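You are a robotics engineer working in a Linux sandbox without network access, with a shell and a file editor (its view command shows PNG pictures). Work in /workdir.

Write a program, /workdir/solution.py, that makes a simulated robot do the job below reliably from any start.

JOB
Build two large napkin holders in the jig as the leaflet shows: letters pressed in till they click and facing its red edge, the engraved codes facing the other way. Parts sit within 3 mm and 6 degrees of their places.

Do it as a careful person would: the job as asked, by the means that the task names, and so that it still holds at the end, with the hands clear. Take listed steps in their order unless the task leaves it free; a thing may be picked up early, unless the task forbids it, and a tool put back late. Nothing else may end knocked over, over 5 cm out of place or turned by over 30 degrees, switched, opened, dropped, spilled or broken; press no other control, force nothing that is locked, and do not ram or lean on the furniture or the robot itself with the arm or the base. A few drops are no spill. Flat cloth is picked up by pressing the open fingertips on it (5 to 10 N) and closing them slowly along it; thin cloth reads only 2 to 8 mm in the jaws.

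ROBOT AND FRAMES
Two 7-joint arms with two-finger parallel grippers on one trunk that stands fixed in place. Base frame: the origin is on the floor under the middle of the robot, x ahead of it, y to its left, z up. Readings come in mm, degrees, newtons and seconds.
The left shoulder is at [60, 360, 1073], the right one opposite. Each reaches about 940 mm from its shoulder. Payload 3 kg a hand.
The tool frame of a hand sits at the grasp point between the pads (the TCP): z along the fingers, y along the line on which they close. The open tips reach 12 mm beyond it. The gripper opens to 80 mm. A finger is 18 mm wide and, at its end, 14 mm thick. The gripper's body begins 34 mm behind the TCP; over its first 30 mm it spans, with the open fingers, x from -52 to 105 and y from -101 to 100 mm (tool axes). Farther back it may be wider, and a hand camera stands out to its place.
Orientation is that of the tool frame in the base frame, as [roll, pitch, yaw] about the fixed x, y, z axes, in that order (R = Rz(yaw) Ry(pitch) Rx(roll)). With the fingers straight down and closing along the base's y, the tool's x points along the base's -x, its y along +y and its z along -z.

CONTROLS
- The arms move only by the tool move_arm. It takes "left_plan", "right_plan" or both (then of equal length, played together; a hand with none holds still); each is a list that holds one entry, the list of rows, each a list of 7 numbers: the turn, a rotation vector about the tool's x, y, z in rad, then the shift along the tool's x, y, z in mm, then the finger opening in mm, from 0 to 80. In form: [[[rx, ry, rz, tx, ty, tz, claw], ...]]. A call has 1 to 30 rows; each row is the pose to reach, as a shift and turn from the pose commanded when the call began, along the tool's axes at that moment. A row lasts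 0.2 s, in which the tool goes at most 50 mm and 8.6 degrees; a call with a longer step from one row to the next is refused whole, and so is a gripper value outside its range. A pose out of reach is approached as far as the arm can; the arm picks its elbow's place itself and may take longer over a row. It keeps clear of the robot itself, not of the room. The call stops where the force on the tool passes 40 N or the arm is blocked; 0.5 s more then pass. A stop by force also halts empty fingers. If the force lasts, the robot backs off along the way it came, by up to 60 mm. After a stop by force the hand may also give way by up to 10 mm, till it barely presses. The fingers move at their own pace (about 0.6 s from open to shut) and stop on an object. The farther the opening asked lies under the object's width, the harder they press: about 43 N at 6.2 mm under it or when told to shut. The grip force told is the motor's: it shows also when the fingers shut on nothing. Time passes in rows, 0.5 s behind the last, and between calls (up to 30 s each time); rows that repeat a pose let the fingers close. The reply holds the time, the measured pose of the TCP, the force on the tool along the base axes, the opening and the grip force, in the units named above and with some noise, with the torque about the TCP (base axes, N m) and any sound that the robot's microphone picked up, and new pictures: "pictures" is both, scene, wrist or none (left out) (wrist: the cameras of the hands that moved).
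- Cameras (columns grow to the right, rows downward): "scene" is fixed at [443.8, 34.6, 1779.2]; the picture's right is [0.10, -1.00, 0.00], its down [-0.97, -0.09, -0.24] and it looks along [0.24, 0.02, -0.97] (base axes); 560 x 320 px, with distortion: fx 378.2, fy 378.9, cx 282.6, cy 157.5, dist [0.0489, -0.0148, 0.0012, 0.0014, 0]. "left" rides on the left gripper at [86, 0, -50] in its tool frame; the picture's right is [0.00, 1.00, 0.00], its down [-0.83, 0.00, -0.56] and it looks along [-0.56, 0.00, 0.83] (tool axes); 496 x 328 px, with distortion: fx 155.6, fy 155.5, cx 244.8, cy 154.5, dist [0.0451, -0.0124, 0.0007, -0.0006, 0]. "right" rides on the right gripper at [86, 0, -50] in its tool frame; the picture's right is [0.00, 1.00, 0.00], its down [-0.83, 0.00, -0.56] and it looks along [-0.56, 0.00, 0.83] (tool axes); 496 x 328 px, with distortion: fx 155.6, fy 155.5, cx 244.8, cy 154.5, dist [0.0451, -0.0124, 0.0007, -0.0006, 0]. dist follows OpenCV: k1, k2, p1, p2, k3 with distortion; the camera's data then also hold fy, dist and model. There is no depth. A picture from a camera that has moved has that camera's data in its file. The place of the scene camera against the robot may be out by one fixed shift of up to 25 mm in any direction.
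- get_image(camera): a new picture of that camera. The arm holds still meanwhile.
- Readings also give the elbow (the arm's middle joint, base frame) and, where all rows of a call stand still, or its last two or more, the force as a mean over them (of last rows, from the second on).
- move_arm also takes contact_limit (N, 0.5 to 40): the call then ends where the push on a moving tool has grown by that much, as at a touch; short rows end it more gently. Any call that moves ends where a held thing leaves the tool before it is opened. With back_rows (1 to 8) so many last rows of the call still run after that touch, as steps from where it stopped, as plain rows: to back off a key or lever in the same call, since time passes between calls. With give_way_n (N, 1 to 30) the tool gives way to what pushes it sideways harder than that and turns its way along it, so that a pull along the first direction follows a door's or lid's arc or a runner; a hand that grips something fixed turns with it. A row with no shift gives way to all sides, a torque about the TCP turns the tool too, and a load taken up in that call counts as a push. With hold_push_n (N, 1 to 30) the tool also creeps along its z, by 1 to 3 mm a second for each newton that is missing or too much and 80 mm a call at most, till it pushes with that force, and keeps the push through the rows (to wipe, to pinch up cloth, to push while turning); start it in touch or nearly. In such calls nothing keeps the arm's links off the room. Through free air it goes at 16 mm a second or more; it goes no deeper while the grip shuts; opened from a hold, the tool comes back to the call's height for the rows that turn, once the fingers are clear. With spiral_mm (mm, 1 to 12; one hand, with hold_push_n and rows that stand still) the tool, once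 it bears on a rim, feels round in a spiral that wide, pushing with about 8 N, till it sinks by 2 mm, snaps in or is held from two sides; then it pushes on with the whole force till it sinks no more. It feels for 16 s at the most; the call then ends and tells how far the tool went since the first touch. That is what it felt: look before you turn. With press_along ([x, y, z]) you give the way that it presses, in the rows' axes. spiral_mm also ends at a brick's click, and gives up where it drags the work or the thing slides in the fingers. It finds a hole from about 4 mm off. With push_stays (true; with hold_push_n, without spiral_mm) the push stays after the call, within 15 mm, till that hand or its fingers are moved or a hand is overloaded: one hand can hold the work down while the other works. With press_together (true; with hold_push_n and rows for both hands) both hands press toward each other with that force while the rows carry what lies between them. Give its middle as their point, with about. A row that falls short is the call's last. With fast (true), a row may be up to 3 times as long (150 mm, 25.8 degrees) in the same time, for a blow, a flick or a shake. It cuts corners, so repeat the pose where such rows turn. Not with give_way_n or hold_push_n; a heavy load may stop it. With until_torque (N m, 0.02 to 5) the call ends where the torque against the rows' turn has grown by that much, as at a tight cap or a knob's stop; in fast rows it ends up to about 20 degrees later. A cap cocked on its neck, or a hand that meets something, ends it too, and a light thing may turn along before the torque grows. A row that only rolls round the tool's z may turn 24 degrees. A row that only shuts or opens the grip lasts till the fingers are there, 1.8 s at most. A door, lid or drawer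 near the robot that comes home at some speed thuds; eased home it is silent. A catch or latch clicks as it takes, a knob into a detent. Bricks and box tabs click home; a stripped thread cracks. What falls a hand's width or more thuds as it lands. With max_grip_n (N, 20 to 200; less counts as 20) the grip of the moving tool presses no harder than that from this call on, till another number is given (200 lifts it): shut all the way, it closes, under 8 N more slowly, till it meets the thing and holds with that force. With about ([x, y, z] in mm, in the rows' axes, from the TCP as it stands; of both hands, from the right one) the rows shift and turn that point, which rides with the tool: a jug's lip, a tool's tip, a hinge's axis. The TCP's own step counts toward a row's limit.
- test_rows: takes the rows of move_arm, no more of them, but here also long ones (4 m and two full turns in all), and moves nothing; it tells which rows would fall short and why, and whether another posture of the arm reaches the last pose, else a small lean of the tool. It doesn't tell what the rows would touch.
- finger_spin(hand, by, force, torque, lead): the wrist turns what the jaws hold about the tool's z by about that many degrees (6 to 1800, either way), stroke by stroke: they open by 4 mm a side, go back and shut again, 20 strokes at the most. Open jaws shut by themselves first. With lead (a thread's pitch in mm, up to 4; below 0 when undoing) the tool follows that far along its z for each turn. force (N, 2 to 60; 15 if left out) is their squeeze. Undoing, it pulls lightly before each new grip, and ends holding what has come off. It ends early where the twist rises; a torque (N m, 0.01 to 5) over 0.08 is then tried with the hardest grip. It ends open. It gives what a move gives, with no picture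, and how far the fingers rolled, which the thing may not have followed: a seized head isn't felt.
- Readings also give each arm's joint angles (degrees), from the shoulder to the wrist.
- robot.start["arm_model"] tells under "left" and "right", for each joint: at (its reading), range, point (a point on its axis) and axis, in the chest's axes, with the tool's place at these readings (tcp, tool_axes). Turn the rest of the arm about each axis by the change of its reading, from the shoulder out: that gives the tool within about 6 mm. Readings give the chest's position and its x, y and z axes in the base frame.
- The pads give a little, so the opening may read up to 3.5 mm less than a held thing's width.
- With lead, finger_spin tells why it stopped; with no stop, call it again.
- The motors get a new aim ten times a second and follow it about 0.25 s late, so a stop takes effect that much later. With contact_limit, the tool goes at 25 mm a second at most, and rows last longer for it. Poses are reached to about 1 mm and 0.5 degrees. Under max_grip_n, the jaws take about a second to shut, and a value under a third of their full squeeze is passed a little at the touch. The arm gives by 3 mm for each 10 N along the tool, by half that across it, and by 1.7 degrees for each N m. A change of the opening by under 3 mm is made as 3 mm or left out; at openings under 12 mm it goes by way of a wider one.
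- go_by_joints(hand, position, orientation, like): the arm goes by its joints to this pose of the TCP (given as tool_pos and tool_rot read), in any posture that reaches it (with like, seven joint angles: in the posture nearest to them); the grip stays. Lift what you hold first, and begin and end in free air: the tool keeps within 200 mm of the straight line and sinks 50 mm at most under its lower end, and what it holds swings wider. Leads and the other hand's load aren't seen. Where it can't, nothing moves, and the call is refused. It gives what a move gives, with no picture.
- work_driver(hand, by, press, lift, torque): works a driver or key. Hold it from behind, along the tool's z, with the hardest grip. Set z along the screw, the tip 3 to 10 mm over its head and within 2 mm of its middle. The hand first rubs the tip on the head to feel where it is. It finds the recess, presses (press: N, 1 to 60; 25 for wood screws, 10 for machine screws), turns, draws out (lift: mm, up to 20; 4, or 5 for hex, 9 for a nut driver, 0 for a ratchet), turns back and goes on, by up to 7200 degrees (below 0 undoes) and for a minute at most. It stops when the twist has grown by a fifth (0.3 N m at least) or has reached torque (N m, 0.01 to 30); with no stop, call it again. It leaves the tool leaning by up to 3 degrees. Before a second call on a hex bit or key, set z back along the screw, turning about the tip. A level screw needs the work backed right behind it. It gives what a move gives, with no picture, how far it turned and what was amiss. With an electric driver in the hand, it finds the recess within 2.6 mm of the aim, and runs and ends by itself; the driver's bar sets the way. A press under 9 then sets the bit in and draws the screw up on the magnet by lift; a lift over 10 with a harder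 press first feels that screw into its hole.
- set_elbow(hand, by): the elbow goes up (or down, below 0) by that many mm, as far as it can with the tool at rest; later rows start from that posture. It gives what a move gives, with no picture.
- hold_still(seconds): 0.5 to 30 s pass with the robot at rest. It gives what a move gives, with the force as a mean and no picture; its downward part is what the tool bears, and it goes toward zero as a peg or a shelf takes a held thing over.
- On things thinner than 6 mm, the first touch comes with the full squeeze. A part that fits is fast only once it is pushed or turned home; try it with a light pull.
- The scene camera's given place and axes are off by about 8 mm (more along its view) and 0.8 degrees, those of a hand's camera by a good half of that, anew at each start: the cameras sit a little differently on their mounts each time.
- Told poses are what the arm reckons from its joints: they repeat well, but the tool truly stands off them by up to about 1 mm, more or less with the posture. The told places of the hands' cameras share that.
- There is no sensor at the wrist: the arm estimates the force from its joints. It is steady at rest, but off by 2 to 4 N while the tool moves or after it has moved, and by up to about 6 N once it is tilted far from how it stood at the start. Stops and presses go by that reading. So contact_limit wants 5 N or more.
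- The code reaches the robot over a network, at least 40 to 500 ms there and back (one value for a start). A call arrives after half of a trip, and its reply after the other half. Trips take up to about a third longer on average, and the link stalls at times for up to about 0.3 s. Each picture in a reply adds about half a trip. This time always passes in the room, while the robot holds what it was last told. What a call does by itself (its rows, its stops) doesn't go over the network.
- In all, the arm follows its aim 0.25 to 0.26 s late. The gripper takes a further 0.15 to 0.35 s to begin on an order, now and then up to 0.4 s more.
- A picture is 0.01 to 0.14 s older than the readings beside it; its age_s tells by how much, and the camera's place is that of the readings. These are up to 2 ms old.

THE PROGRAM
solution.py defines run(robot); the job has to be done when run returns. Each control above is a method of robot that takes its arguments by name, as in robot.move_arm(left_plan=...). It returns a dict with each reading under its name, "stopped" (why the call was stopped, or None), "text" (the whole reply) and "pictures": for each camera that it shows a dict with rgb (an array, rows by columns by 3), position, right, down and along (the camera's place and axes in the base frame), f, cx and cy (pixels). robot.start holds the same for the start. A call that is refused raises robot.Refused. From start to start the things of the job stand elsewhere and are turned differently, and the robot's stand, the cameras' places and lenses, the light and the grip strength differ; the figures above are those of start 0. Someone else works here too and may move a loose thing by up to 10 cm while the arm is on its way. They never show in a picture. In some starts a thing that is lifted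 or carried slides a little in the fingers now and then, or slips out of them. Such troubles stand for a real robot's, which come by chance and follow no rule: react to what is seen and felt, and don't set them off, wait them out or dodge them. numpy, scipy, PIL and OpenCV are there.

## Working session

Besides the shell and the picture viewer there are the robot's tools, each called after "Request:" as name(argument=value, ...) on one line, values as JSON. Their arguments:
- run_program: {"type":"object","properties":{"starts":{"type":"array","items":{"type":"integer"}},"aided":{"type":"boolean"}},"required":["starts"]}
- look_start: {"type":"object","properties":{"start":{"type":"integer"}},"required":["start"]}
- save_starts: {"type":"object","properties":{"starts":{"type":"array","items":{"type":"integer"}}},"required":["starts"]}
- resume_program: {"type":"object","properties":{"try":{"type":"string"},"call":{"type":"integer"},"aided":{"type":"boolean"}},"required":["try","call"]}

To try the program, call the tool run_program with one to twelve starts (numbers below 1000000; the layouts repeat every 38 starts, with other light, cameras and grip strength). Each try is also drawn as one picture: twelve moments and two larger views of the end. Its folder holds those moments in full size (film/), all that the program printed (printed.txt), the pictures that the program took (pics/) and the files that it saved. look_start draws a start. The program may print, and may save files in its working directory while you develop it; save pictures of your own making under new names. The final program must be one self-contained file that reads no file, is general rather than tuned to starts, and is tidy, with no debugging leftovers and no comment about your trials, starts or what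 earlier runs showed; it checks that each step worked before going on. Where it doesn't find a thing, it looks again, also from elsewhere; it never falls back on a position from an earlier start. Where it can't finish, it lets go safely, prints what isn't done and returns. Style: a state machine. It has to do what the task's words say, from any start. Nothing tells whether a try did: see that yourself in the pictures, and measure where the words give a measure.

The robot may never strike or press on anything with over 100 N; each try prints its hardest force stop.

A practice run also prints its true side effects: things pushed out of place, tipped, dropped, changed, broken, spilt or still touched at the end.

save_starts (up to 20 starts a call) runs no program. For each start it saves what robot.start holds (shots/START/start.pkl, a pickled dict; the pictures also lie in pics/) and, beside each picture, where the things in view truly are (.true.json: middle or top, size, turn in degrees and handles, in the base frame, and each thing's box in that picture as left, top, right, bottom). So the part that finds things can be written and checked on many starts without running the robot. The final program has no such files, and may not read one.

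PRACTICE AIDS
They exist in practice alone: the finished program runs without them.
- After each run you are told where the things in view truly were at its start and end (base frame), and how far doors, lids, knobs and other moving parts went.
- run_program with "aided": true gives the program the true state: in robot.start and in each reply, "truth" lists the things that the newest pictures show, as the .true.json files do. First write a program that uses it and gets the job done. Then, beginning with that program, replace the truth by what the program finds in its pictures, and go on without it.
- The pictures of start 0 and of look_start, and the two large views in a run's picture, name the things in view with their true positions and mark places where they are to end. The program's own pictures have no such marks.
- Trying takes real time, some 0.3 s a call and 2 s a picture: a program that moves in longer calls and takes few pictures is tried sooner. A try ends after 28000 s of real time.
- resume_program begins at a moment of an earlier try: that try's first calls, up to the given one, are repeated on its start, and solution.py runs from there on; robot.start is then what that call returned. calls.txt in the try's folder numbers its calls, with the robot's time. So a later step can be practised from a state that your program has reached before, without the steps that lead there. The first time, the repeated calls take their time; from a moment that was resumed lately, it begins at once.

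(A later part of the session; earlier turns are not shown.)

```bash
cd /workdir; cat src/7_rescue.py
```

```text
# ---------------------------------------------------------------- room for the hands

TIMBER = (                      # on either side: outward, v, width, depth, top
    (95, 0, 190, 104, 0),               # the jig
    (315, -200.5, 116, 40, 5.5),        # the foot's stand
    (315, -110.5, 130, 45, 18),         # the rack
    (315, 22.5, 95, 85, 46))            # the block
FURNITURE = TIMBER + (
    (105, -152, 155, 130, -2),          # the tray
    (650, 0, 380, 600, 100))            # other people's things


def lattice(x, y, z, step):
    """Points on the faces of a box."""
    points = np.array(list(product(*(np.linspace(a, b, int((b - a) / step) + 2) for a, b in (x, y, z)))))
    return points[((points == points[0]) | (points == points[-1])).any(1)]


@lru_cache
def fingers(narrow, wide):
    """Points on the fingers, wherever they stand between two openings."""
    one = np.vstack([lattice((-9, 9), (narrow / 2, wide / 2 + 14), (-12, 12), 2.5),
                     lattice((-11, 11), (narrow / 2 + 7, wide / 2 + 23), (-22, -14), 4),
                     lattice((-12, 12), (narrow / 2 + 10, wide / 2 + 31), (-34, -24), 4)])
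    return np.vstack([one, one * (1, -1, 1)])


HAND = np.vstack([lattice(*sides, 9) for sides in (
    ((-22, 22), (-101, 101), (-50, -34)), ((-31, 31), (-101, 101), (-107, -55)), ((-52, -29), (-17, 17), (-81, -44)),
    ((80, 100), (-12, 12), (-83, -49)), ((30, 111), (-12, 12), (-78, -62)), ((-38, 38), (-38, 38), (-260, -110)))])
WRIST = lattice((-48, 48), (-48, 48), (-48, 48), 9)


def strain(arm, tool):
    """A cost of the pose for the arm, infinite where it is beyond it."""
    if arm.stretch(tool) > LONGEST_STRETCH - 3:
        return np.inf
    *swing, yaw = arm.attitude(tool)
    swing, bend = np.linalg.norm(swing), arm.bend(tool)
    if swing > 66 or bend < -16 or not -30 < yaw < 215:
        return np.inf
    return (swing / 20) ** 2 + max(-yaw, yaw - 170, 0) / 15 + max(8 - bend, 0) / 3


class Relief:
    """The heights of the furniture and of the parts that lie or stand still, on a grid of 1 mm."""
    CORNER, SIZE = np.array((0, -900)), (1300, 1800)

    def __init__(self, kits, parts):
        self.heights = np.zeros(self.SIZE, np.float32)
        self.add(kits[0].place(0, TABLE_EDGE + 400, TABLE), box(0, 0, 1800, 800))
        self.add(kits[0].place(0, 125, TABLE) @ turn('x', 54), box(0, 160, 560, 320))        # the leaflet
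        for kit in kits:
            for outward, v, width, depth, top in FURNITURE:
                self.add(kit.place(outward, v, top), box(0, 0, width, depth))
            for fence in FENCES.outlines:
                self.add(raised(kit.pocket, FENCE_HEIGHT), fence)
            for character in kit.characters:
                u, v, _ = np.subtract(*character.glyph.pins)
                self.add(character.rails @ shift(0, 0, -THICKNESS) @ turn('z', np.degrees(np.arctan2(v, u))), box(0, 0, np.hypot(u, v), 15))
        for part in parts:
            self.add(part.pose, part.shape.outlines[0], part.shape.thickness)
        self.highest, self.lowest = cv2.dilate(self.heights, np.ones((9, 9))), cv2.erode(self.heights, np.ones((17, 17)))

    def add(self, pose, outline, thickness=0.0):
        faces = [apply(pose, [(u, v, w) for u, v in outline]) for w in (0, -thickness)]
        cells = [np.round(face[:, :2] - self.CORNER).astype(np.int32)[:, ::-1] for face in faces]
        normal, top = pose[:3, 2], np.vstack(faces)[:, 2].max()
        steep = abs(normal[2]) < 0.4
        mask = np.zeros(self.SIZE, np.uint8)
        for polygon in [cv2.convexHull(np.vstack(cells))] if steep else cells:
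            cv2.fillPoly(mask, [polygon], 1)
        x, y = np.nonzero(mask)
        if not steep:
            origin = faces[int(normal[2] < 0)][0]
            top = np.minimum(top, origin[2] - (np.c_[x, y] + self.CORNER - origin[:2]) @ normal[:2] / normal[2])
        self.heights[x, y] = np.maximum(self.heights[x, y], top)

    def over(self, points, heights=None):
        """How high the points are over the relief, or over the `highest` or the `lowest` that is near them."""
        cells = np.clip(np.round(points[..., :2] - self.CORNER).astype(int), 0, np.subtract(self.SIZE, 1))
        return points[..., 2] - (self.heights if heights is None else heights)[cells[..., 0], cells[..., 1]]

    def under(self, points):
        """The points of the relief that lie under these."""
        return points - self.over(points)[..., None] * UP

    def room(self, arm, pose, more=HAND[:0]):
        """How far the hand's body, the wrist and more points of the tool's frame are over the relief."""
        to_shoulder = (arm.shoulder - pose[:3, 3]) @ pose[:3, :3]
        wrist = WRIST + (*88 * unit(to_shoulder[:2]), -207)
        return self.over(apply(pose, np.vstack([HAND, wrist, more])), self.highest).min()

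    def course(self, arm, target):
        """The poses on the arm's straight way to the target, and the heights that its hand and its load need there."""
        more = fingers(round(arm.opening), round(arm.opening))
        if arm.load:
            more = np.vstack([more, apply(arm.held, arm.load.body)])
        path = [arm.aim] + arm.sweep(target)
        path = path[:1] + [pose for a, b in zip(path, path[1:]) for pose in line(a, b, 8, 4)]
        return path, [pose[2, 3] + 14 - self.room(arm, pose, more) for pose in path]

    def go(self, arm, target, least=0.0):
        """Takes the arm up, across and down to the target, at that height at least."""
        arm.travel(target, max(least, *self.course(arm, target)[1]))

    def carry(self, arm, target):
        """Takes the load to the target in an arch that is no higher than it has to be."""
        path, heights = self.course(arm, target)
        heights = np.maximum(maximum_filter1d(heights, 7), [pose[2, 3] for pose in path])
        heights = np.minimum(np.maximum.accumulate(heights), np.maximum.accumulate(heights[::-1])[::-1])
        arch = [at_height(pose, height) for pose, height in zip(path, heights)]
        arm.move(*arch[:-1:2], arch[-1], target, step=20, angle=6)

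    def viewpoints(self, arm, point, distance, count, normal):
        """Poses from which the arm's camera sees the point: along the normal, and then from different sides."""
        options = []
        for farther, yaw, tilt, aside in product((1, 1.35, 1.8), (0, 60, 120, 180), range(-25, 46, 10), (-40, -20, 0, 20, 40)):
            pose = arm.facing(shift(*point) @ AHEAD, distance * farther, yaw, tilt, 0, aside)
            ray, effort = apply(pose, arm.camera[:3, 3]) - point, strain(arm, pose)
            if (np.isfinite(effort) and self.over(point + 4 * UP + np.linspace(0.1, 1, 60)[:, None] * ray).min() > 0
                    and self.room(arm, pose, fingers(80, 80)) > 15):
                slant = min(angle_between(ray, normal), angle_between(ray, -normal))
                options.append((pose, ray, yaw, slant + 50 * farther + 3 * effort + abs(aside) / 10))
        chosen = []

        def cost(option):
            _, ray, yaw, own = option
            crowding = sum(max(40 - angle_between(ray, other[1]), 0) for other in chosen)
            return own + 2.5 * crowding + 0.08 * abs(yaw - (chosen[-1][2] if chosen else 0))

        while options and len(chosen) < count:
            chosen.append(min(options, key=cost))
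        return [option[0] for option in chosen]


# ---------------------------------------------------------------- finding a part that has gone astray

RANDOM = np.random.default_rng(0)


def covering(shape, views, maps, point, reach, floor):
    """Poses near the point and above the floor at which the shape's face and walls cover the most evidence in the views."""
    scale = 5 / np.sqrt(shape.half.prod())
    face = shape.template(scale, 0)[0]
    inside = (np.argwhere(face > 0.6) - np.array(face.shape) // 2)[:, ::-1] * (1, -1) / scale
    walls, outward = (a[::len(a) // 20, :2] for a in (shape.points, np.cross(UP, shape.tangents)))
    spots, n, m = np.vstack([inside, walls + outward * 0.6 / scale, walls]), len(inside), len(walls)

    def score(turns, middles):
        axes = turns.as_matrix()
        points = spots @ axes[..., :2].swapaxes(1, 2) + middles[:, None]
        total = 0.1 * np.minimum(points[:, :n, 2].min(1) - floor, 0)
        for view, (faces, bodies) in zip(views, maps):
            eye = np.einsum('nij,ni->nj', axes, unit(view.pose[:3, 3] - middles))
            evidence = view.sample(faces, points[:, :-m] + (axes[..., 2] * np.sign(eye[:, 2:]) * shape.thickness / 2)[:, None])
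            total += np.abs(eye[:, 2]) * (evidence[:, :n].mean(1) - 0.3 * np.maximum(evidence[:, n:], 0).mean(1))
            showing = np.maximum(eye[:, :2] @ outward.T, 0) * 0.5 * scale * shape.thickness
            for w in (-0.3, 0.3):
                total += (showing * view.sample(bodies, points[:, -m:] + w * shape.thickness * axes[:, None, :, 2])).mean(1) / 2
        return total

    turns, middles = Rotation.random(20000, random_state=RANDOM), point + RANDOM.uniform(-1, 1, (20000, 3)) * (reach, reach, 0.6 * reach)
    scores = score(turns, middles)
    for count, size in zip(np.geomspace(1500, 80, 70).astype(int), np.geomspace(1, 0.08, 70)):
        best = np.argsort(-scores)[:count]
        turns, middles, scores = turns[best], middles[best], scores[best]
        new = Rotation.from_rotvec(RANDOM.normal(0, 0.25 * size, (count, 3))) * turns, middles + RANDOM.normal(0, 0.7 * size / scale, (count, 3))
        gains = score(*new)
        better = (gains > scores)[:, None]
        turns = Rotation.from_quat(np.where(better, new[0].as_quat(), turns.as_quat()))
        middles, scores = np.where(better, new[1], middles), np.maximum(gains, scores)
    poses = []
    for k in np.argsort(-scores):
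        pose = from_vector(np.r_[turns[k].as_rotvec(degrees=True), middles[k]]) @ shift(0, 0, shape.thickness / 2)
        if scores[k] > 0.05 and all(gap(pose, other)[1] > 20 or gap(pose, other)[0] > shape.half.min() for other in poses):
            poses.append(pose)
    return poses[:4]


class Search:
    """Finds the pose of a part, whichever way it lies."""

    def __init__(self, part, kits, others):
        self.part, self.kits, self.others = part, kits, others
        self.relief = Relief(kits, others)
        self.size, self.guesses = part.shape.half.max(), []
        self.timber = [apply(kit.place(outward, v, 0), lattice((-width / 2, width / 2), (-depth / 2, depth / 2), (TABLE, top), 15))
                       for kit in kits for outward, v, width, depth, top in TIMBER]

    def run(self):
        """Examines the leads till one is sure, or else takes the likeliest. The longer the part is sought, the less has to do."""
        for point in self.leads():
            if self.examine(point):
                break
            self.part.sought.append(point)
        certainty, pose = max(self.guesses, key=lambda guess: guess[0], default=(0, None))
        if certainty < max(0.5 - 0.005 * len(self.part.sought), 0.35):
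            raise Failed('it was not found')
        self.part.pose, self.part.sought = pose, []

    def look_at(self, point, distance, count, normal=UP):
        kit = min(self.kits, key=lambda kit: np.linalg.norm(point - kit.arm.shoulder))
        kit.helper.park()
        views = []
        for pose in self.relief.viewpoints(kit.arm, point, distance, count, normal):
            with suppress(Failed):
                if kit.arm.reaches(pose):
                    self.relief.go(kit.arm, pose, kit.jig[2, 3] + 25 + 2 * self.size)
                    kit.arm.grip(80)
                    views.append(kit.arm.look().balanced())
                    views[-1].relief = self.relief
        return views

    def evidence(self, view, lenient=False):
        """Maps of the colour of the parts' faces, and of that or their walls': 1 for it, -1 for others, and 0 where a known
        part or the timber may explain it. `lenient` is for a face that has taken on the colour of the timber around it."""
        red, yellow, light = view.hues()
        face = np.min([(yellow - 0.1) / 0.2, (yellow - (1.15 if lenient else 1.55) * red) / 0.12, light / 0.07 - 1, (red + 0.05) / 0.06], 0)
        wall = np.min([(red + yellow - 0.2) / 0.15, (yellow - 0.2 * red) / 0.08, red / 0.1, light / 0.025 - 1], 0)
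        timber = view.silhouette(self.timber) / np.float32(2)
        face, wall = face - timber * (not lenient), np.minimum(wall, 1 - timber)
        unknown = 1 - view.silhouette(apply(part.pose, part.body) for part in self.others)
        return [np.minimum(np.clip(2 * colour - 1, -1, 1), unknown) * view.free for colour in (face, np.maximum(face, wall))]

    def leads(self):
        """Points at which the part may lie: where it was left, then what shows near there, then on the whole table."""
        last = self.part.pose[:3, 3]
        if self.relief.over(last) < 20:
            yield last
        u, v = np.meshgrid(np.arange(-430, 431, 3), np.arange(TABLE_EDGE + 15, 130, 3))
        ground = self.relief.under(apply(self.kits[0].jig, np.dstack([u, v, 0 * u]))) + 6 * UP
        worth = np.exp(-np.linalg.norm((ground - last)[..., :2], axis=2) / 250)
        for point in self.part.sought:
            worth[np.linalg.norm((ground - point)[..., :2], axis=2) < self.size] /= 2
        near = apply(inv(self.kits[0].jig), last)
        spots = [self.kits[0].jig @ shift(near[0] + u, np.clip(near[1], -200, -80), 0) for u in (-50, 50)]
        everywhere = [kit.place(outward, v, 0) for kit in self.kits for outward, v in ((100, -160), (100, 10), (280, -40), (280, -190))]
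        found = np.zeros(worth.shape, np.float32)
        for places in (spots, everywhere):
            for view in [view for place in places for view in self.look_at(place[:3, 3], 210, 2)]:
                found += view.sample(np.maximum(self.evidence(view), 0).mean(0), ground) * ~view.screened(ground)
            for _ in range(4):
                merit = np.sqrt(cv2.GaussianBlur(found, (0, 0), self.size / 6)) * worth
                peak = np.unravel_index(merit.argmax(), merit.shape)
                note('lead', apply(inv(self.kits[0].jig), ground[peak]), merit[peak])
                worth *= np.linalg.norm((ground - ground[peak])[..., :2], axis=2) > self.size + 12
                yield ground[peak]
            if places is spots:
                yield from self.landings()

    def landings(self):
        """Where a small part that was dropped on its edge may still stand on it, which hardly shows from above."""
        last, normal = self.part.pose[:3, 3], self.part.pose[:3, 2]
        for way in (0, -1.5, 1.5, -3, 3) if abs(normal[2]) < 0.5 and self.size < 40 else ():
            yield self.relief.under(last + 8 * normal + way * self.size * np.cross(UP, normal)) + 10 * UP

    def examine(self, point):
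        """Looks closely at a point, and again from where the part's face shows. True if the part is surely there."""
        part, views, best = self.part, [], 0
        normal = part.pose[:3, 2] if np.linalg.norm((point - part.pose[:3, 3])[:2]) < 25 else UP
< truncated lines 264-363 >
...      if move.entry:
            self.measure_hold(grasp.arm)
            self.relief.carry(grasp.arm, raised(move.tool, 25))
        else:
            self.lay_down(grasp.arm, move.target)

    def put_aside(self, arm):
        """Lays down the part that the arm holds: as well as can be, or else straight under the hand."""
        self.make_way(arm)
        if arm.turned_up:
            arm.swing(raised(placed(AHEAD, arm.aim[:3, 3]), 60), up=False)
        move, pose = self.choose([Grasp(0, arm, arm.aim, arm.held, arm.opening)]), arm.aim @ arm.held
        self.lay_down(arm, move.target if move else raised(pose, -self.relief.over(apply(pose, self.part.body)).min()))

    # ------------------------------------------------------------ planning

    def grasps(self, lying, offset=(0, 0, 0), tilts=range(-56, 57, 8)):
        """The ways to grip the part from above where it is lying. The more has gone wrong, the more chance has a say."""
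        part, found = self.part, []
        for arm, (site, width, cost) in product(self.arms, part.sites()):
            site = inv(lying) @ shift(*offset) @ lying @ site
            pose = lying @ site
            centre, axis = pose[:3, 3], pose[:3, 0]
            slope = np.clip(90 - angle_between(axis, UP), -part.give, part.give)
            gripped = placed(from_vector(np.r_[-slope * unit(np.cross(axis, UP)), 0, 0, 0]) @ pose, centre)
            for y, tilt in product((gripped[:3, 0], -gripped[:3, 0]), tilts):
                frame, down = shift(*centre), unit(y * y[2] - UP)
                frame[:3, :3] = np.c_[np.cross(y, down), y, down]
                frame = frame @ turn('y', tilt)
                effort = cost + 2 * np.linalg.norm(offset) + abs(slope) / 4 + strain(arm, frame @ shift(0, 0, -12)) + RANDOM.normal(0, max(part.failures + part.moves / 2 - 3, 0))
                effort += 10 * sum(gap(miss, frame)[0] < 20 and abs(miss[:3, 1] @ y) > 0.92 for miss in part.misses)
                for aside in (0, -3, 3, -6, 6) if np.isfinite(effort) else ():
                    grasp = Grasp(effort + abs(aside) / 3, arm, frame @ shift(aside, 0, -9), gripped @ inv(site), width)
                    found += [grasp] * self.fits(grasp, gripped)
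        return found

    def scant_grasps(self):
        """More ways to grip the part: above its middle if it stands on its edge, or else on the side toward the robot."""
        pose = self.part.pose
        normal, body = pose[:3, 2], apply(pose, self.part.body)
        way = np.array(UP if abs(normal[2]) < 0.6 else (-1, 0, 0))
        way = unit(way - normal * (way @ normal))
        return [grasp for share in (0, 0.12, 0.24) for grasp in self.grasps(pose, share * np.ptp(body @ way) * way, range(-58, 59, 4))]

    def fits(self, grasp, site):
        """Raises the grasp out of what the part lies on, and rates it. True if the pads then hold the part."""
        grasp.tool = raised(grasp.tool, max(-0.4 - self.relief.over(apply(grasp.tool, grasp.fingers)).min(), 0))
        grasp.held = inv(grasp.tool) @ grasp.held
        x, _, z = apply(inv(grasp.tool) @ site, list(product((0,), (-2.2, 0, 2.2), np.linspace(-2.2, 2.2, 5)))).T
        covered = ((np.abs(x) < 9) & (z < 11.6)).mean()
        x, y, z = apply(grasp.held, self.part.body).T
        under_fingers = (np.abs(x) < 10) & (z < 13) & (np.abs(np.abs(y) - grasp.width / 2 - 12) < 9)
        if covered < 0.35 or (under_fingers | (np.abs(x) < 30) & (z < -30)).any():
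            return False
        room = self.relief.room(grasp.arm, grasp.tool)
        tight = self.relief.over(apply(grasp.tool, fingers(round(grasp.width + 11), round(grasp.width + 15)))).min() < -2
        grasp.cost += 22 * (1 - covered) ** 1.5 + max(15 - room, 0) / 3 + 4 * tight
        return bool(room > 3 and np.isfinite(strain(grasp.arm, grasp.tool)))

    def placing(self, grasp, target, cost, entry=False):
        """The move to the target, if there is room for it, as a list."""
        move = Move(grasp.cost + cost, grasp, target, entry)
        move.cost += strain(grasp.arm, move.tool)
        if not np.isfinite(move.cost):
            return []
        drop = max(-self.relief.over(apply(move.tool, grasp.fingers)).min(), 0)
        move.target = raised(target, drop)
        room = self.relief.room(grasp.arm, move.tool)
        move.cost += 3 * drop + max(15 - room, 0) / 3
        return [move] if drop < 2.5 and room > 3 else []

    def finishing(self, grasps):
        """The moves that take the part to a home or to an entry."""
        part, moves = self.part, []
        for grasp in grasps:
            for home in part.homes():
                moves += self.placing(grasp, home, 2 * (grasp.arm is part.helper) + 10 * (home[2, 2] < 0))
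            for target, cost in part.entries(grasp):
                moves += self.placing(grasp, target, cost, True)
        return moves

    def outlook(self, pose):
        """The cost of finishing from that pose, up to a limit. Only so many poses are worked out."""
        known = [cost for other, cost in self.outlooks if (np.array(gap(other, pose)) < (10, 20)).all()]
        if known or len(self.outlooks) > 15:
            return min(known + [40])
        self.outlooks.append((pose, min([move.cost for move in self.finishing(self.grasps(pose))] + [40])))
        return self.outlooks[-1][1]

    def benching(self, grasp, orientation, cost, best):
        """The moves that let the part go in that orientation, where it is free to fall flat on a bench.
        Those that may cost less than the `best` so far are rated by what they lead to."""
        part, moves = self.part, []
        flat = aligned(orientation, 2, UP if orientation[2, 2] > -0.17 else -UP)
        pivot = part.body[apply(orientation, part.body)[:, 2].argmin()]
        for bench, awkward in self.benches:
            lying = placed(flat, bench)
            heights = self.relief.under(apply(lying, part.body))[:, 2] - bench[2]
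            if heights.max() < part.shape.half.max() / 8 and heights.min() > -100:
                target = shift(*apply(lying, pivot) - apply(orientation, pivot)) @ orientation
                target, lying = (raised(pose, -self.relief.over(apply(pose, part.body)).min()) for pose in (target, lying))
                distance, degrees = gap(part.pose, target)
                for move in self.placing(grasp, target, cost + awkward + distance / 60 + 25 * (distance < 40 and degrees < 30) - 10):
                    move.cost += self.outlook(lying if abs(orientation[2, 2]) > 0.16 else target) if move.cost < best else 40
                    moves.append(move)
        return moves

    def choose(self, grasps):
        """The cheapest move with one of these grasps that the joints allow, or None."""
        part, tried = self.part, Counter()
        moves = [move for move in self.finishing(grasps) if not (move.entry and part.status is Status.HELD)]
        hands = {arm: np.array([AHEAD @ arm.hand(*angles) for angles in LAYING_ANGLES]) for arm in self.arms}
        left = np.reshape([part.remaining(hands[grasp.arm] @ grasp.held) for grasp in grasps], (-1, len(LAYING_ANGLES)))
        least = left + np.reshape([grasp.cost for grasp in grasps], (-1, 1)) + (LAYING_ANGLES[:, 1:] ** 2).sum(1) / 20 ** 2
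        for g, k in zip(*np.unravel_index(np.argsort(least, None), least.shape)):
            grasp, best = grasps[g], min([move.cost for move in moves] + [200])
            if np.isinf(least[g, k]) or len(moves) > (60 if least[g, k] > best else 1000):
                break
            tried[grasp.arm, k] += 1
            if tried[grasp.arm, k] < 6:
                moves += self.benching(grasp, hands[grasp.arm][k] @ grasp.held, left[g, k], best)
        moves.sort(key=lambda move: move.cost)
        moves = moves[:10] + moves[10::len(moves) // 20 + 1]
        return next((move for move in moves if move.grasp.arm.reaches(raised(move.grasp.tool, 50), move.grasp.tool, move.tool)), None)

    # ------------------------------------------------------------ doing

    def make_way(self, arm):
        (self.part.helper if arm is self.part.arm else self.part.arm).stand_off()

    def leeway(self, arm, pose):
        """How far the hand can go down from this pose with its fingers shut."""
        return min(self.relief.room(arm, pose) - 1, self.relief.over(apply(pose, fingers(0, 2))).min() + 0.5)

    def prospect(self, way):
        """The cost of gripping the part once it is pushed that way."""
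        lying = shift(*way) @ self.part.pose
        lying = raised(lying, -max(self.relief.over(apply(lying, self.part.body)).min(), 0))
        return min([grasp.cost for grasp in self.grasps(lying)] + [60 + gap(lying, self.part.kit.place(0, -170, 0))[0] / 20 - np.linalg.norm(way) / 4])

    def drags(self):
        """The ways to drag the part with the fingertips on top of it: a cost, the arm, its pose and the way."""
        part, found = self.part, []
        body, level = apply(part.pose, part.body), abs(part.pose[2, 2])
        crest = np.r_[body[body[:, 2] >= np.percentile(body[:, 2], 70), :2].mean(0), body[:, 2].max()]
        face = apply(part.pose, [(*(0.75 * part.shape.half * way), -part.shape.thickness * (part.pose[2, 2] < 0)) for way in AROUND[:9]])
        if self.wide:
            tops = face if level > 0.8 else [crest]
        else:
            tops = [crest, *face] if level > 0.5 else [crest]

        def effort(arm, pose):
            cost = strain(arm, pose)
            return cost + np.linalg.norm(apply(pose, (0, 0, 12)) - body.mean(0)) / part.shape.half.max() if np.isfinite(cost) and self.leeway(arm, pose) > 0 else np.inf

        holds = [(arm, shift(*top) @ AHEAD @ turn('z', arm.sign * yaw) @ arm.pinch(0, 0, 0, tilt))
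                 for arm, top, yaw, tilt in product(self.arms, tops, range(-20, 211, 10), range(-40, 57, 4))]
        efforts = [effort(*hold) for hold in holds]
        holds = [holds[k] for k in np.argsort(efforts)[:400] if np.isfinite(efforts[k])]
        for distance, angle in product((25, 50, 90) if self.wide else (12, 25, 45), range(0, 360, 30)) if holds else ():
            way = apply(turn('z', angle + RANDOM.uniform(-15, 15) * (part.moves > 2)), (distance, 0, 0))
            clearances = [self.relief.over(body + k * way).min() for k in np.linspace(0, 1, 10)]
            if min(clearances) > min(clearances[0], 0) - 2.5 and clearances[-1] < 20:
                hold = next((hold for hold in holds if all(np.isfinite(effort(hold[0], shift(*k * way) @ hold[1])) for k in (0.5, 1))), None)
                if hold:
                    found.append((self.prospect(way) + effort(*hold) + distance / 10, *hold, way))
        return found

    def sweeps(self):
        """The ways to push the part away from the foot of a plate with the flank of the fingers, in the form of `drags`."""
        body, found = apply(self.part.pose, self.part.body), []
        for side, toward in product((-1, 1), (8, 20)):
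            way = apply(AHEAD, (-36 * side, -toward, 0))
            prospect = self.prospect(way) + RANDOM.normal(0, self.part.moves)
            for arm, yaw, tilt, back in product(self.arms, (-10, 0, 10), range(36, 57, 4), range(-4, 21, 2)):
                pose = shift(*body.mean(0)) @ AHEAD @ turn('z', yaw) @ arm.pinch(side * (self.part.shape.half.max() + 18), -back, 0, tilt)
                pose = raised(pose, -min(self.leeway(arm, shift(*k * way) @ pose) for k in (0, 0.3, 0.6, 1)))
                x, _, z = apply(inv(shift(*0.15 * way) @ pose), body).T
                covered = ((np.abs(x) < 8.5) & (z < 11.5)).mean()
                if covered > 0.05:
                    found.append((prospect + strain(arm, pose) + 30 * (1 - covered), arm, pose, way))
        return [sweep for sweep in found if np.isfinite(sweep[0])]

    def nudge(self):
        """Pushes the part with the shut fingertips to where there is room to grip it. They follow it down as it slides."""
        drags = self.drags()
        for _, arm, pose, way in sorted(drags or self.sweeps(), key=lambda push: push[0])[:20]:
            if arm.reaches(raised(pose, 50), pose, shift(*way) @ pose):
                note('nudge', arm.side, arm.attitude(pose)[[0, 1, 3]].round(), way.round(), _)
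                self.make_way(arm)
                arm.grip(0)
                self.relief.go(arm, raised(pose, 12))
                arm.settle(raised(pose, 5), 0.6)
                arm.lean(pose)
                count, start = int(np.linalg.norm(way) / 6) + 1, arm.pose
                for step in [0 * way] * 3 + [way / count] * count:
                    pose = shift(*step) @ raised(pose, max((arm.pose - pose)[2, 3] - 2, -self.leeway(arm, shift(*step) @ pose)))
                    arm.lean(pose, 3, contact_limit=20)
                    note('drag', (arm.pose - pose)[:3, 3], arm.force)
                    if arm.stopped or gap(arm.pose, pose)[0] > 6.5:
                        break
                self.part.pose = shift(*(arm.pose - start)[:2, 3] * (1 if drags else 0.3), 0) @ self.part.pose
                return arm.move(raised(arm.aim, 30))
        raise Failed('there is no room to grip it')

    def pick_up(self, grasp):
        """Grips the part and lifts it. The grasp counts as missed till then."""
        arm, part, above = grasp.arm, self.part, raised(grasp.tool, 3)
        part.misses.append(grasp.tool)
        self.make_way(arm)
        arm.grip(min(grasp.width + 11, 80))
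        self.relief.go(arm, raised(above, 20))
        arm.settle(raised(above, 12), 0.5)
        if not arm.play(line(arm.aim, above, 4), contact_limit=15):
            raise Failed('there was no room for the fingers')
        arm.wobble(above)
        note('above', to_vector(inv(above) @ arm.pose))
        if (arm.lean(raised(above, -3.6), contact_limit=25) - grasp.tool)[2, 3] > 3.5:
            raise Failed('the fingers did not get down beside it')
        note('beside', (arm.pose - grasp.tool)[:3, 3], arm.force)
        arm.seize(part, grasp.tool @ grasp.held, grasp.width, 0.25 * grasp.width)
        if not arm.play(line(arm.aim, raised(arm.aim, 16), 4), contact_limit=20):
            arm.release(arm.opening + 11, Status.LOST)
            raise Failed('it did not come free')
        part.misses.pop()

    def measure_hold(self, arm):
        fit = Fit(self.part.shape, [arm.look()], arm.pose @ arm.held, (3, 4, 8, 3, 3, 0.6), 6)
        note('in hand', to_vector(inv(arm.pose @ arm.held) @ fit.pose), fit.share)
        if fit.share > 0.7:
            arm.held = inv(arm.pose) @ fit.pose

    def lay_down(self, arm, target):
        self.relief.carry(arm, raised(target, 14) @ inv(arm.held))
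        self.measure_hold(arm)
        above = raised(target, 9) @ inv(arm.held)
        arm.settle(above, 0.4)
        arm.lean(raised(arm.aim, -9), 1, contact_limit=20)
        note('laid', (arm.pose - above)[2, 3] + 9, arm.force)
        arm.release(arm.opening + 12, Status.LOST)
        arm.move(raised(arm.aim, 35), step=8)
```

```bash
cd /workdir; cat src/8_job.py
```

```text
# ---------------------------------------------------------------- the job

class State(Enum):
    SURVEY = auto()             # find the jig, the cameras' mounts and the pockets
    CHOOSE = auto()             # decide which part is next
    SEARCH = auto()             # look for a part that has gone astray
    RESTOCK = auto()            # move it toward its home
    FIND = auto()               # look at the part at its home
    TAKE = auto()
    INSTALL = auto()
    RECOVER = auto()            # get clear after a step has failed
    INSPECT = auto()            # see that the plates stand upright
    FINISH = auto()
    DONE = auto()


MOST_FAILURES, MOST_MOVES = 12, 20              # for one part


class Job:
    def __init__(self, robot):
        self.robot = robot
        self.arms = [Arm(robot, 'left'), Arm(robot, 'right')]
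        self.kits, self.parts, self.faults = [], [], []
        self.part = self.failed_in = None
        self.failures = 0

    def run(self, state=State.SURVEY):
        while state is not State.DONE:
            checkpoint(self, state)  # note
            try:
                state = getattr(self, state.name.lower())()
            except (Failed, ValueError, self.robot.Refused) as trouble:
                note('FAILED', state.name, self.part.name if self.part else '', trouble)
                print(f'{state.name.lower()} ({self.part.name if self.part else "the job"}): {trouble}')
                state = self.after_failure(state)
        self.report()

    def after_failure(self, state):
        self.failed_in = state
        if state is State.FINISH:
            return State.DONE
        if self.part:
            self.part.failures += 1
            return State.RECOVER if self.part.failures < MOST_FAILURES + 4 else State.FINISH
        self.failures += 1
        return state if self.failures < 3 else State.FINISH

    def survey(self):
        park(self.arms)
        for arm in self.arms:
            arm.grip(80)
        jig = find_jig(self.arms[0])
        self.kits = left, right = [Kit(*arms, jig) for arms in (self.arms, self.arms[::-1])]
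        for kit in self.kits:
            kit.helper.park()
            kit.calibrate()
            kit.measure_pocket()
        left.list_parts(right)
        right.list_parts(left)
        self.parts = [left.foot, right.foot, left.front, right.front, *left.characters, *right.characters, left.rear, right.rear]
        return State.CHOOSE

    def choose(self):
        """Parts that have gone astray come first. One that keeps failing waits till the others have made room."""
        astray = [part for part in self.parts if part.status in (Status.ASTRAY, Status.LOST)]
        ready = [part for part in self.parts if part.status is Status.WAITING and part.due]
        self.part = min(astray + ready, key=lambda part: part.failures // 5, default=None)
        return State.SEARCH if self.part in astray else State.FIND if self.part else State.INSPECT

    def others(self):
        """The other parts, where their places are known."""
        return [part for part in self.parts if part is not self.part and part.status in (Status.WAITING, Status.ASTRAY, Status.FITTED)]

    def search(self):
        part = self.part
        park(self.arms)
        part.status = Status.LOST
        part.recheck()
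        if part.status is Status.LOST:
            Search(part, self.kits, self.others()).run()
            part.classify()
        if part.status is Status.ASTRAY and part.moves >= MOST_MOVES:
            part.status = Status.LEFT
        return State.RESTOCK if part.status is Status.ASTRAY else State.CHOOSE

    def restock(self):
        self.part.moves += 1
        Restock(self.part, self.kits, self.others()).run()
        return State.INSTALL if self.part.status is Status.HELD else State.SEARCH

    def find(self):
        self.part.find()
        return State.TAKE

    def take(self):
        self.part.take()
        return State.INSTALL

    def install(self):
        self.part.install()
        return State.CHOOSE

    def recover(self):
        part = self.part
        part.back_off()
        again = self.failed_in is State.INSTALL and part.failures % part.tries_per_grip and part.failures < MOST_FAILURES
        for arm in self.arms:
            if arm.load and again:
                return State.INSTALL
            if arm.load:
                Restock(part, self.kits, self.others()).put_aside(arm)
        if part.failures >= MOST_FAILURES and part.status is not Status.FITTED:
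            part.status = Status.LEFT
        park(self.arms)
        return State.CHOOSE

    def inspect(self):
        for kit in self.kits:
            plates = [plate for plate in (kit.front, kit.rear) if plate.status is Status.FITTED]
            for attempt in range(3 if plates else 0):
                view = kit.overhead()
                self.faults += [f'the {plate.name} is not seen in its slots' for plate in plates if not plate.stands(view)]
                plates = [plate for plate in plates if abs(plate.lean(plate.pose)) > (2.4 if attempt else 1.6)]
                if not plates:
                    break
                for plate in plates:
                    if attempt < 2:
                        plate.straighten()
                    else:
                        self.faults.append(f'the {plate.name} leans')
        return State.FINISH

    def finish(self):
        for arm in self.arms:
            if arm.load:
                self.part = arm.load
                Restock(self.part, self.kits, self.others()).put_aside(arm)
        park(self.arms)
        return State.DONE

    def report(self):
        faults = [f'the {part.name} is not fitted' for part in self.parts if part.status is not Status.FITTED] + self.faults
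        if not self.parts:
            faults.append('nothing was built')
        print('Not done: ' + '; '.join(faults) if faults else 'Both napkin holders are built.')


def run(robot):
    Job(robot).run()
```

```bash
cd /workdir; sed -n 260,368p src/7_rescue.py
```

```text
    def examine(self, point):
        """Looks closely at a point, and again from where the part's face shows. True if the part is surely there."""
        part, views, best = self.part, [], 0
        normal = part.pose[:3, 2] if np.linalg.norm((point - part.pose[:3, 3])[:2]) < 25 else UP
        for _ in range(2):
            views += self.look_at(point, 85 + 1.4 * self.size, 3, normal)
            fit, certainty = self.identify(views, point)
            note('examine', part.name, desc(inv(part.home) @ fit.pose) if fit else '', max(certainty, 0.0), fit and len(fit.marks))
            if certainty < 0.15:
                return False
            best = (certainty + max(certainty, best * (np.linalg.norm(fit.pose[:3, 3] - point) < 4))) / 2
            if fit.share > 0.8 and len(fit.marks) > 1:
                break
            point, normal = fit.pose[:3, 3], fit.pose[:3, 2]
        if (np.array(gap(fit.pose, part.pose)) < (6, 15)).all():
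            best = max(best, fit.share + 0.1)
        self.guesses.append((best, fit.pose))
        return best > 0.57

    def identify(self, views, point):
        """The best fit of the part near the point, either way round, and how well its edges and colours agree."""
        part, shape, maps = self.part, self.part.shape, [self.evidence(view) for view in views]

        def fitted(pose):
            facing = [view for view in views if abs(view.facing(shape, pose)) > 0.3] or views
            fit = Fit(shape, facing, pose, (8, 8, 8, 3, 3, 3))
            if len(facing) == 1:            # one view tells little of the distance
                ray = unit((pose - facing[0].pose)[:3, 3])
                fit.pose = shift(*ray * ((pose - fit.pose)[:3, 3] @ ray)) @ fit.pose
            return fit

        def merit(fit):
            sunk = max(-1.5 - self.relief.over(apply(fit.pose, part.body), self.relief.lowest).min(), 0)
            return fit.share + 0.01 * fit.holes + part.signs(fit.pose, views) - 0.03 * sunk - gap(fit.pose, part.home)[1] / 1e4

        by_timber = self.size < 40 and cdist([point], np.vstack(self.timber)).min() < 25
        poses = [pose for these in [maps] + [[self.evidence(view, True) for view in views]] * int(by_timber)
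                 for pose in covering(shape, views, these, point, 10 + self.size / 2, self.kits[0].jig[2, 3] + TABLE)]
        poses += [part.pose] * np.allclose(point, part.pose[:3, 3])
        if not poses or not views:
            return None, 0
        pose = max(map(fitted, poses), key=lambda fit: fit.share).pose
        fit = max((fitted(pose @ side @ turn('z', angle)) for side in (np.eye(4), shape.flip) for angle in (0, 180)), key=merit)
        inner = apply(fit.pose, [shape.points - 1.2 * np.cross(UP, shape.tangents) - w * UP for w in (0.8, shape.thickness - 0.8)])
        colours = np.concatenate([view.sample(bodies, inner)[~view.screened(inner)] for view, (_, bodies) in zip(views, maps)])
        return fit, fit.share + 0.4 * colours.sum() / max(len(colours), len(views) * len(shape.points)) - 0.2


# ---------------------------------------------------------------- taking it back

BENCHES = (                     # free places on either side: outward, v and a cost of gripping there
    (219, -224, 0), (105, -242, 2), (0, -222, 3), (219, -170, 7), (315, 15, 9), (105, -152, 16), (95, -10, 18))
WIDE_BENCHES = (                # those for plates and feet
    (222, -224, 0), (315, -200.5, 0), (315, 15, 5), (105, -152, 0), (0, -152, 0), (95, -10, 5))
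LAYING_ANGLES = np.array(list(product(range(0, 181, 45), range(-56, 65, 4), (0, -20, 20))))


@dataclass
class Grasp:
    """The tool's pose, the part's pose in its frame and the width between the fingers."""
    cost: float
    arm: Arm
    tool: np.ndarray
    held: np.ndarray
    width: float

    @property
    def fingers(self):
        return fingers(round(self.width + 2), round(self.width + 11))


@dataclass
class Move:
    """A grasp and the pose to which it takes the part. At an `entry` the part stays in the hand."""
    cost: float
    grasp: Grasp
    target: np.ndarray
    entry: bool

    @property
    def tool(self):
        return self.target @ inv(self.grasp.held)


class Restock:
    """Takes a part to its home or its seat, or else to a bench on which it then lies better."""

    def __init__(self, part, kits, others):
        self.part, self.arms, self.relief = part, (part.arm, part.helper), Relief(kits, others)
        self.wide, self.outlooks = part.shape.half.max() > 40, []
        loose = np.vstack([np.zeros(3)] + [apply(other.pose, other.body) for other in others if other.status is not Status.FITTED])
        benches = [(self.relief.under(kit.place(outward, v, 0)[:3, 3]), cost) for kit in kits for outward, v, cost in (WIDE_BENCHES if self.wide else BENCHES)]
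        self.benches = [(bench, cost) for bench, cost in benches if np.linalg.norm((loose - bench)[:, :2], axis=1).min() > part.shape.half.min() + 5]

    def run(self):
        """Makes the best move that the joints allow."""
        park(self.arms)
        move = self.choose(self.grasps(self.part.pose)) or self.choose(self.scant_grasps())
        if not move:
            return self.nudge()
        grasp = move.grasp
        note('move', grasp.arm.side, grasp.width, grasp.cost, move.cost, grasp.arm.attitude(grasp.tool)[[0, 1, 3]].round(), grasp.arm.attitude(move.tool)[[0, 1, 3]].round(), desc(inv(self.part.kit.jig) @ move.target).round(), move.entry)
        self.pick_up(grasp)
        if move.entry:
            self.measure_hold(grasp.arm)
            self.relief.carry(grasp.arm, raised(move.tool, 25))
        else:
            self.lay_down(grasp.arm, move.target)
```

```bash
cd /workdir; cat src/4_kit.py
```

```text
# ---------------------------------------------------------------- a kit and its parts

UPRIGHT = turn('x', 90)         # a plate that stands with its face toward the red edge
TABLE, TABLE_EDGE = -8.0, -280.0                # its w and v in the jig's frame
TRAY_TOP = 12.3                 # the faces of the characters on their rails, in the jig's frame
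CALIBRATION_VIEWS = [(105, 200, 0, 20), (150, 110, 0, 20), (55, 110, 0, 20), (105, 120, 0, -5), (105, 130, 0, 45),
                     (105, 120, 45, 10), (105, 120, 90, 0, -15), (105, 120, 90, 0, 15), (105, 120, 135, 0),
                     (135, 110, 180, -10), (75, 110, 180, -10)]
AROUND = np.array(sorted(product(range(-2, 3), repeat=2), key=lambda p: p[0] ** 2 + 1.1 * p[1] ** 2))


class Status(Enum):
    WAITING = auto()            # at its home
    ASTRAY = auto()             # elsewhere, at its pose
    LOST = auto()               # not seen since it was at its pose
    HELD = auto()
    FITTED = auto()
    LEFT = auto()               # given up


def find_jig(arm):
    """The jig's pose, from its red edge."""
    for x, outward, tilt in ((560, 60, 25), (480, 0, 15), (620, 160, 35), (560, -60, 25)):
        arm.travel(shift(x, outward * arm.sign, 1000) @ AHEAD @ arm.hand(0, tilt))
        view = arm.look()
        score, pose = view.search(RED_EDGE, shift(730, 0, 748) @ AHEAD, 200, range(-12, 13, 3), 0.5)[0]
        fit = Fit(RED_EDGE, [view], pose, FLAT)
        note('jig', score, fit.share)
        if score > 0.5:
            return fit.pose @ shift(0, 46.4)
    raise Failed('the jig was not found')


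class Kit:
    """The pocket and the parts on one side, with the arm on that side and the other as its helper."""

    def __init__(self, arm, helper, jig):
        self.arm, self.helper, self.jig = arm, helper, jig
        self.out = -arm.sign
        self.pocket = self.other = self.foot = self.front = self.rear = None
        self.characters = []

    def place(self, outward, v, w):
        return self.jig @ shift(self.out * outward, v, w)

    def calibrate(self):
        """Finds how the arm's camera sits, from views of the two letters and a touch on one of them."""
        arm = self.arm
        trays = {glyph.shape: glyph.tray for glyph in GLYPHS if not glyph.digit}

        def centre_jig(poses):
            self.jig = shift(*np.mean([(pose - self.place(*trays[shape], TRAY_TOP))[:3, 3] for shape, pose in poses], 0)) @ self.jig

        sightings = []
        for outward, distance, *angles in CALIBRATION_VIEWS:
            arm.travel(arm.over(self.place(outward, -129.5, TRAY_TOP), distance, *angles), 0 if sightings else TRAVEL_HEIGHT)
            view = arm.look()
            matches = {shape: view.search(shape, self.place(*tray, TRAY_TOP), 25 if sightings else 45)[0][1] for shape, tray in trays.items()}
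            fits = {shape: Fit(shape, [view], pose, (0.7, 0.7, 10, 10, 10, 5)) for shape, pose in matches.items()}
            seen = [shape for shape in trays if fits[shape].share > 0.6]
            if seen and not sightings:
                centre_jig((shape, matches[shape]) for shape in seen)
            sightings += [(shape, view, fits[shape]) for shape in seen]
        if len(sightings) < 6:
            raise Failed(f'the {arm.side} camera did not see the letters')
        _, poses, _ = calibrate(sightings)
        letter, v = (poses[LETTER_N], 0) if LETTER_N in poses else (poses[LETTER_K], -6)
        arm.grip(0)
        arm.travel(raised(letter, 20) @ arm.pinch(0, v, 0, 3), 0)
        height = arm.touch(letter, v, 3)[2, 3]
        arm.grip(80)
        arm.mount, poses, scatter = calibrate(sightings, height)
        note('mount', to_vector(arm.mount), scatter, len(sightings))
        if scatter > 0.5:
            raise Failed(f'the views of the {arm.side} camera do not agree')
        centre_jig(poses.items())
        bare = apply(self.jig, [[(self.out * 210, v, TABLE) for v in range(-250, -60, 5)]])
        arm.white = np.median(np.vstack([view.sample(view.rgb, bare)[view.sees(view.project(bare))] for _, view, _ in sightings]), 0)

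    def measure_pocket(self):
        arm, self.pocket = self.arm, self.place(POCKET_U, 0, 0)
        views = []
        for distance, *angles in ((150, 0, 30), (130, 90, 10, -10)):
            arm.travel(arm.over(self.pocket @ shift(0, -10), distance, *angles), 860)
            views.append(arm.look())
        top = raised(self.pocket, FENCE_HEIGHT)
        guesses = [top] + [pose for reach in (6, 25) for _, pose in views[0].search(FENCES, top, reach, (-2, 0, 2))[:1]]
        fit = max((Fit(FENCES, views, guess, LYING[:5] + (3,)) for guess in guesses), key=lambda fit: fit.share)
        note('pocket', desc(fit.pose), fit.share, to_vector(inv(top) @ fit.pose))
        if fit.share < 0.65:
            raise Failed(f'the {arm.side} pocket was not found')
        self.pocket = raised(levelled(fit.pose), -FENCE_HEIGHT)
        self.jig = self.pocket @ shift(-self.out * POCKET_U)

    def list_parts(self, other):
        self.other = other
        self.foot = Foot(self)
        self.front = DrilledPlate(self)
        self.rear = EngravedPlate(self)
        self.characters = [Character(self, glyph) for glyph in GLYPHS]

    def watch(self, height=37.0, tilt=60.0, lean=15.0):
        """The helper's view from the front, of a place that high over the foot."""
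        helper = self.helper
        pose = helper.over(self.foot.pose @ shift(-self.out * 20, -25, height), 200, 0, tilt, lean)
        if not helper.turned_up:
            helper.turn_up()
            helper.travel(shift(-50) @ pose)
        helper.move(pose)
        return helper.look()

    def overhead(self):
        """The arm's view from right above the foot, between the plates."""
        arm = self.arm
        self.helper.park()
        arm.travel(arm.over(levelled(self.foot.pose) @ shift(0, -17), 235, 0, 15), 920)
        return arm.look()


class Part:
    """A part of a kit. It waits at `home`, and `pose` is where it was last seen or left.

    It is built in by `find`, `take` and `install`, once the part that it `needs` is fitted.
    The pads turn it by up to `give` degrees as they shut on it."""
    grip_force, tries_per_grip, give = 200, 3, 3

    def __init__(self, kit, name, shape, home, needs=None):
        self.kit, self.arm, self.helper, self.out = kit, kit.arm, kit.helper, kit.out
        self.name, self.shape, self.needs = f'{kit.arm.side} {name}', shape, needs
        self.body = np.vstack([shape.points, shape.points - (0, 0, shape.thickness)])
        self.home = self.pose = home
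        self.status, self.failures, self.moves = Status.WAITING, 0, 0
        self.sought, self.misses = [], []           # points looked at and grasps tried in vain

    @property
    def due(self):
        """Whether it is the part's turn."""
        return not self.needs or self.needs.status is Status.FITTED

    @property
    def at_home(self):
        return (np.abs(to_vector(inv(self.home) @ self.pose)) < (4, 4, 8, 5, 5, 2.5)).all()

    @property
    def face_down(self):
        return self.home[2, 2] < -0.5

    @property
    def upside(self):
        """From the face's frame to that of the side which lies up at its home, and back."""
        return self.shape.flip if self.face_down else np.eye(4)

    def accept(self, fit, share):
        """Takes the fit for the part's pose at home, if it is good enough."""
        note('find', self.name, desc(inv(self.pose) @ fit.pose), fit.share, fit.holes)
        if fit.share < share:
            self.status = Status.LOST
            raise Failed('it is not where it was expected')
        self.pose = fit.pose

    def sight(self, arm, distance, height=TRAVEL_HEIGHT, spread=LYING, **angles):
        """Looks at the part where it lies flat, and fits its shape."""
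        upper = levelled(self.pose @ self.upside)
        arm.travel(arm.over(upper, distance, **angles), height)
        view = arm.look()
        return Fit(self.shape, [view], view.search(self.shape, upper, 25, range(-10, 11, 5))[0][1] @ self.upside, spread)

    def back_off(self):
        """Takes the hands out of tight places, after a step has failed."""
        for arm in (self.arm, self.helper):
            if arm.load:
                arm.move(raised(arm.aim, 20))
            elif arm.aim[2, 3] < TRAVEL_HEIGHT + 50:
                arm.move(arm.aim @ shift(0, 0, -25))

    # ------------------------------------------------------------ once it has gone astray

    def recheck(self):
        """Looks for the part in those of its places that a search cannot make out."""

    def signs(self, pose, views):
        """How much the views speak for the part's back being where the pose has it."""
        return 0.0

    def classify(self):
        """Notes whether the part, as it was found, needs no moving."""
        self.home = min(self.homes(), key=lambda home: gap(home, self.pose)[1])
        self.status = Status.WAITING if self.at_home else Status.ASTRAY

    def homes(self):
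        """The poses in which the part can wait."""
        return [self.home]

    def site(self, u, v, angle=None):
        """The frame of a grip, which closes along its x: at that angle to u, or else on the faces."""
        return shift(u, v, -self.shape.thickness / 2) @ (turn('y', 90) if angle is None else turn('z', angle))

    def entries(self, grasp):
        """Poses from which the part can be installed with that grasp, with a cost for each."""
        return []

    def remaining(self, poses):
        """A cost of what is left to do once the part is let go in these orientations."""
        costs = [np.where(poses[:, 2, 2] < -0.94, 85.0, np.inf)]
        for home in self.homes():
            slant = np.degrees(np.arccos(np.clip(poses[:, :3, 2] @ home[:3, 2], -1, 1)))
            falls_back = slant < 82 - np.degrees(np.arctan(self.shape.thickness / 2 / self.shape.half.min()))
            askew = 6 - 2 * (poses[:, :3, :3] * home[:3, :3]).sum((1, 2))
            costs.append(np.where(falls_back, 30 + (slant / 25) ** 2 + askew, np.inf))
        return np.min(costs, 0)


class Foot(Part):
    def __init__(self, kit):
        super().__init__(kit, 'foot', FOOT, kit.place(315, -200.5, 14.6))

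    @property
    def seat(self):
        return raised(self.kit.pocket, FOOT_THICKNESS)

    def tipped(self, tilt):
        """The foot in its pocket, with its far edge raised."""
        return self.kit.pocket @ shift(0, -FOOT_WIDTH / 2) @ turn('x', tilt) @ shift(0, FOOT_WIDTH / 2, FOOT_THICKNESS)

    def find(self):
        self.helper.park()
        self.accept(self.sight(self.arm, 170, yaw=180, tilt=0), 0.45)

    def take(self):
        """Pushes the foot a little away from the rack behind it, and grips it across its width."""
        arm = self.arm
        arm.grip(0)
        start, end = (by_corner(levelled(self.pose) @ shift(0, v, -6) @ arm.hand(180, 10), 1) for v in (34, 22))
        arm.travel(start, 0)
        arm.move(end, step=3)
        arm.move(raised(start, 25))
        arm.grip(80)
        self.pose = self.pose @ shift(0, -8)
        self.accept(self.sight(arm, 170, 0, yaw=180, tilt=0), 0.45)
        gripped = levelled(self.pose) @ shift(0, -7)
        arm.travel(by_corner(gripped @ shift(self.out * 10, 0, -6) @ arm.hand(90, 3, 20), 1))
        arm.seize(self, gripped, FOOT_WIDTH)
        arm.move(shift(-15, 0, 30) @ arm.aim)

    def measure_hold(self):
        arm = self.arm
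        fit = Fit(FOOT, [arm.look()], arm.pose @ arm.held, FREE, 10)
        note('held', desc(inv(arm.pose @ arm.held) @ fit.pose), fit.share)
        arm.held = inv(arm.pose) @ fit.pose

    def install(self):
        """Lays the foot between the fences. Where the reach asks for a tilt, it is slid against the near ones."""
        arm, pocket = self.arm, self.kit.pocket

        def pose_at(tilt, u=0.0, v=0.0, w=0.0):
            return pocket @ shift(u, v, w) @ inv(pocket) @ self.tipped(tilt) @ inv(arm.held)

        self.measure_hold()
        tilt = arm.least_tilt(lambda t: pose_at(t, 0, 2), 1)
        behind = 2.5 if tilt > 7 else 0.0
        if gap(arm.aim, pose_at(tilt))[0] > 80:
            arm.move(*[placed(arm.aim, self.kit.place(70, v, 45)[:3, 3]) for v in (-200, -65)])
        arm.travel(pose_at(tilt, 0, behind, 25), 0)
        self.measure_hold()
        for u, v in 1.2 * AROUND[:9] + (0, behind):
            arm.settle(pose_at(tilt, u, v, 9), 0.5)
            height = (arm.lean(pose_at(tilt, u, v, -2)) - pose_at(tilt))[2, 3]
            note('down', tilt, u, v, height, arm.force)
            if height < (4.4 if behind else 2.5):
                break
        else:
            raise Failed('it did not go between the fences')
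        arm.lean(pose_at(tilt, u, v, height))
        if behind:
            arm.lean(pose_at(tilt, u, -2, height), 1)
            arm.lean(placed(arm.aim, arm.pose[:3, 3]))
        arm.release(FOOT_WIDTH + 6, Status.LOST)
        arm.move(raised(arm.aim, 30))
        arm.grip(80)
        self.pose = self.seat
        self.accept(self.sight(arm, 140, 0, FREE, tilt=25), 0.45)
        if not self.seated(self.pose):
            raise Failed('it does not lie flat in its pocket')
        self.status = Status.FITTED

    def measure_seat(self):
        """Looks again where the foot lies, past the plate that stands in its front slots."""
        fit = Fit(FOOT, [self.kit.overhead()], self.pose, LYING, 4, lambda points, _: points[:, 1] > -12)
        note('foot', to_vector(inv(self.pose) @ fit.pose), to_vector(inv(self.seat) @ fit.pose), fit.share)
        if fit.share > 0.5 and self.seated(fit.pose):
            self.pose = fit.pose

    def seated(self, pose):
        error = to_vector(inv(self.seat) @ pose)
        return np.abs(error[:3]).max() < 2.5 and np.abs(error[3:]).max() < 3

    def classify(self):
        super().classify()
        if self.seated(self.pose):
            self.status = Status.FITTED

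    def sites(self):
        """Where the part can be gripped: the grip's frame, the width there and a cost."""
        return ([(self.site(u, 0, 90), FOOT_WIDTH, abs(u) / 10) for u in (0, -20, 20, -45, 45)]
                + [(self.site(0, v), FOOT_THICKNESS, 5) for v in (-20, 20)])

    def entries(self, grasp):
        return [(self.tipped(tilt), tilt / 4) for tilt in (1, 8, 15, 22) if grasp.arm is self.arm]
```

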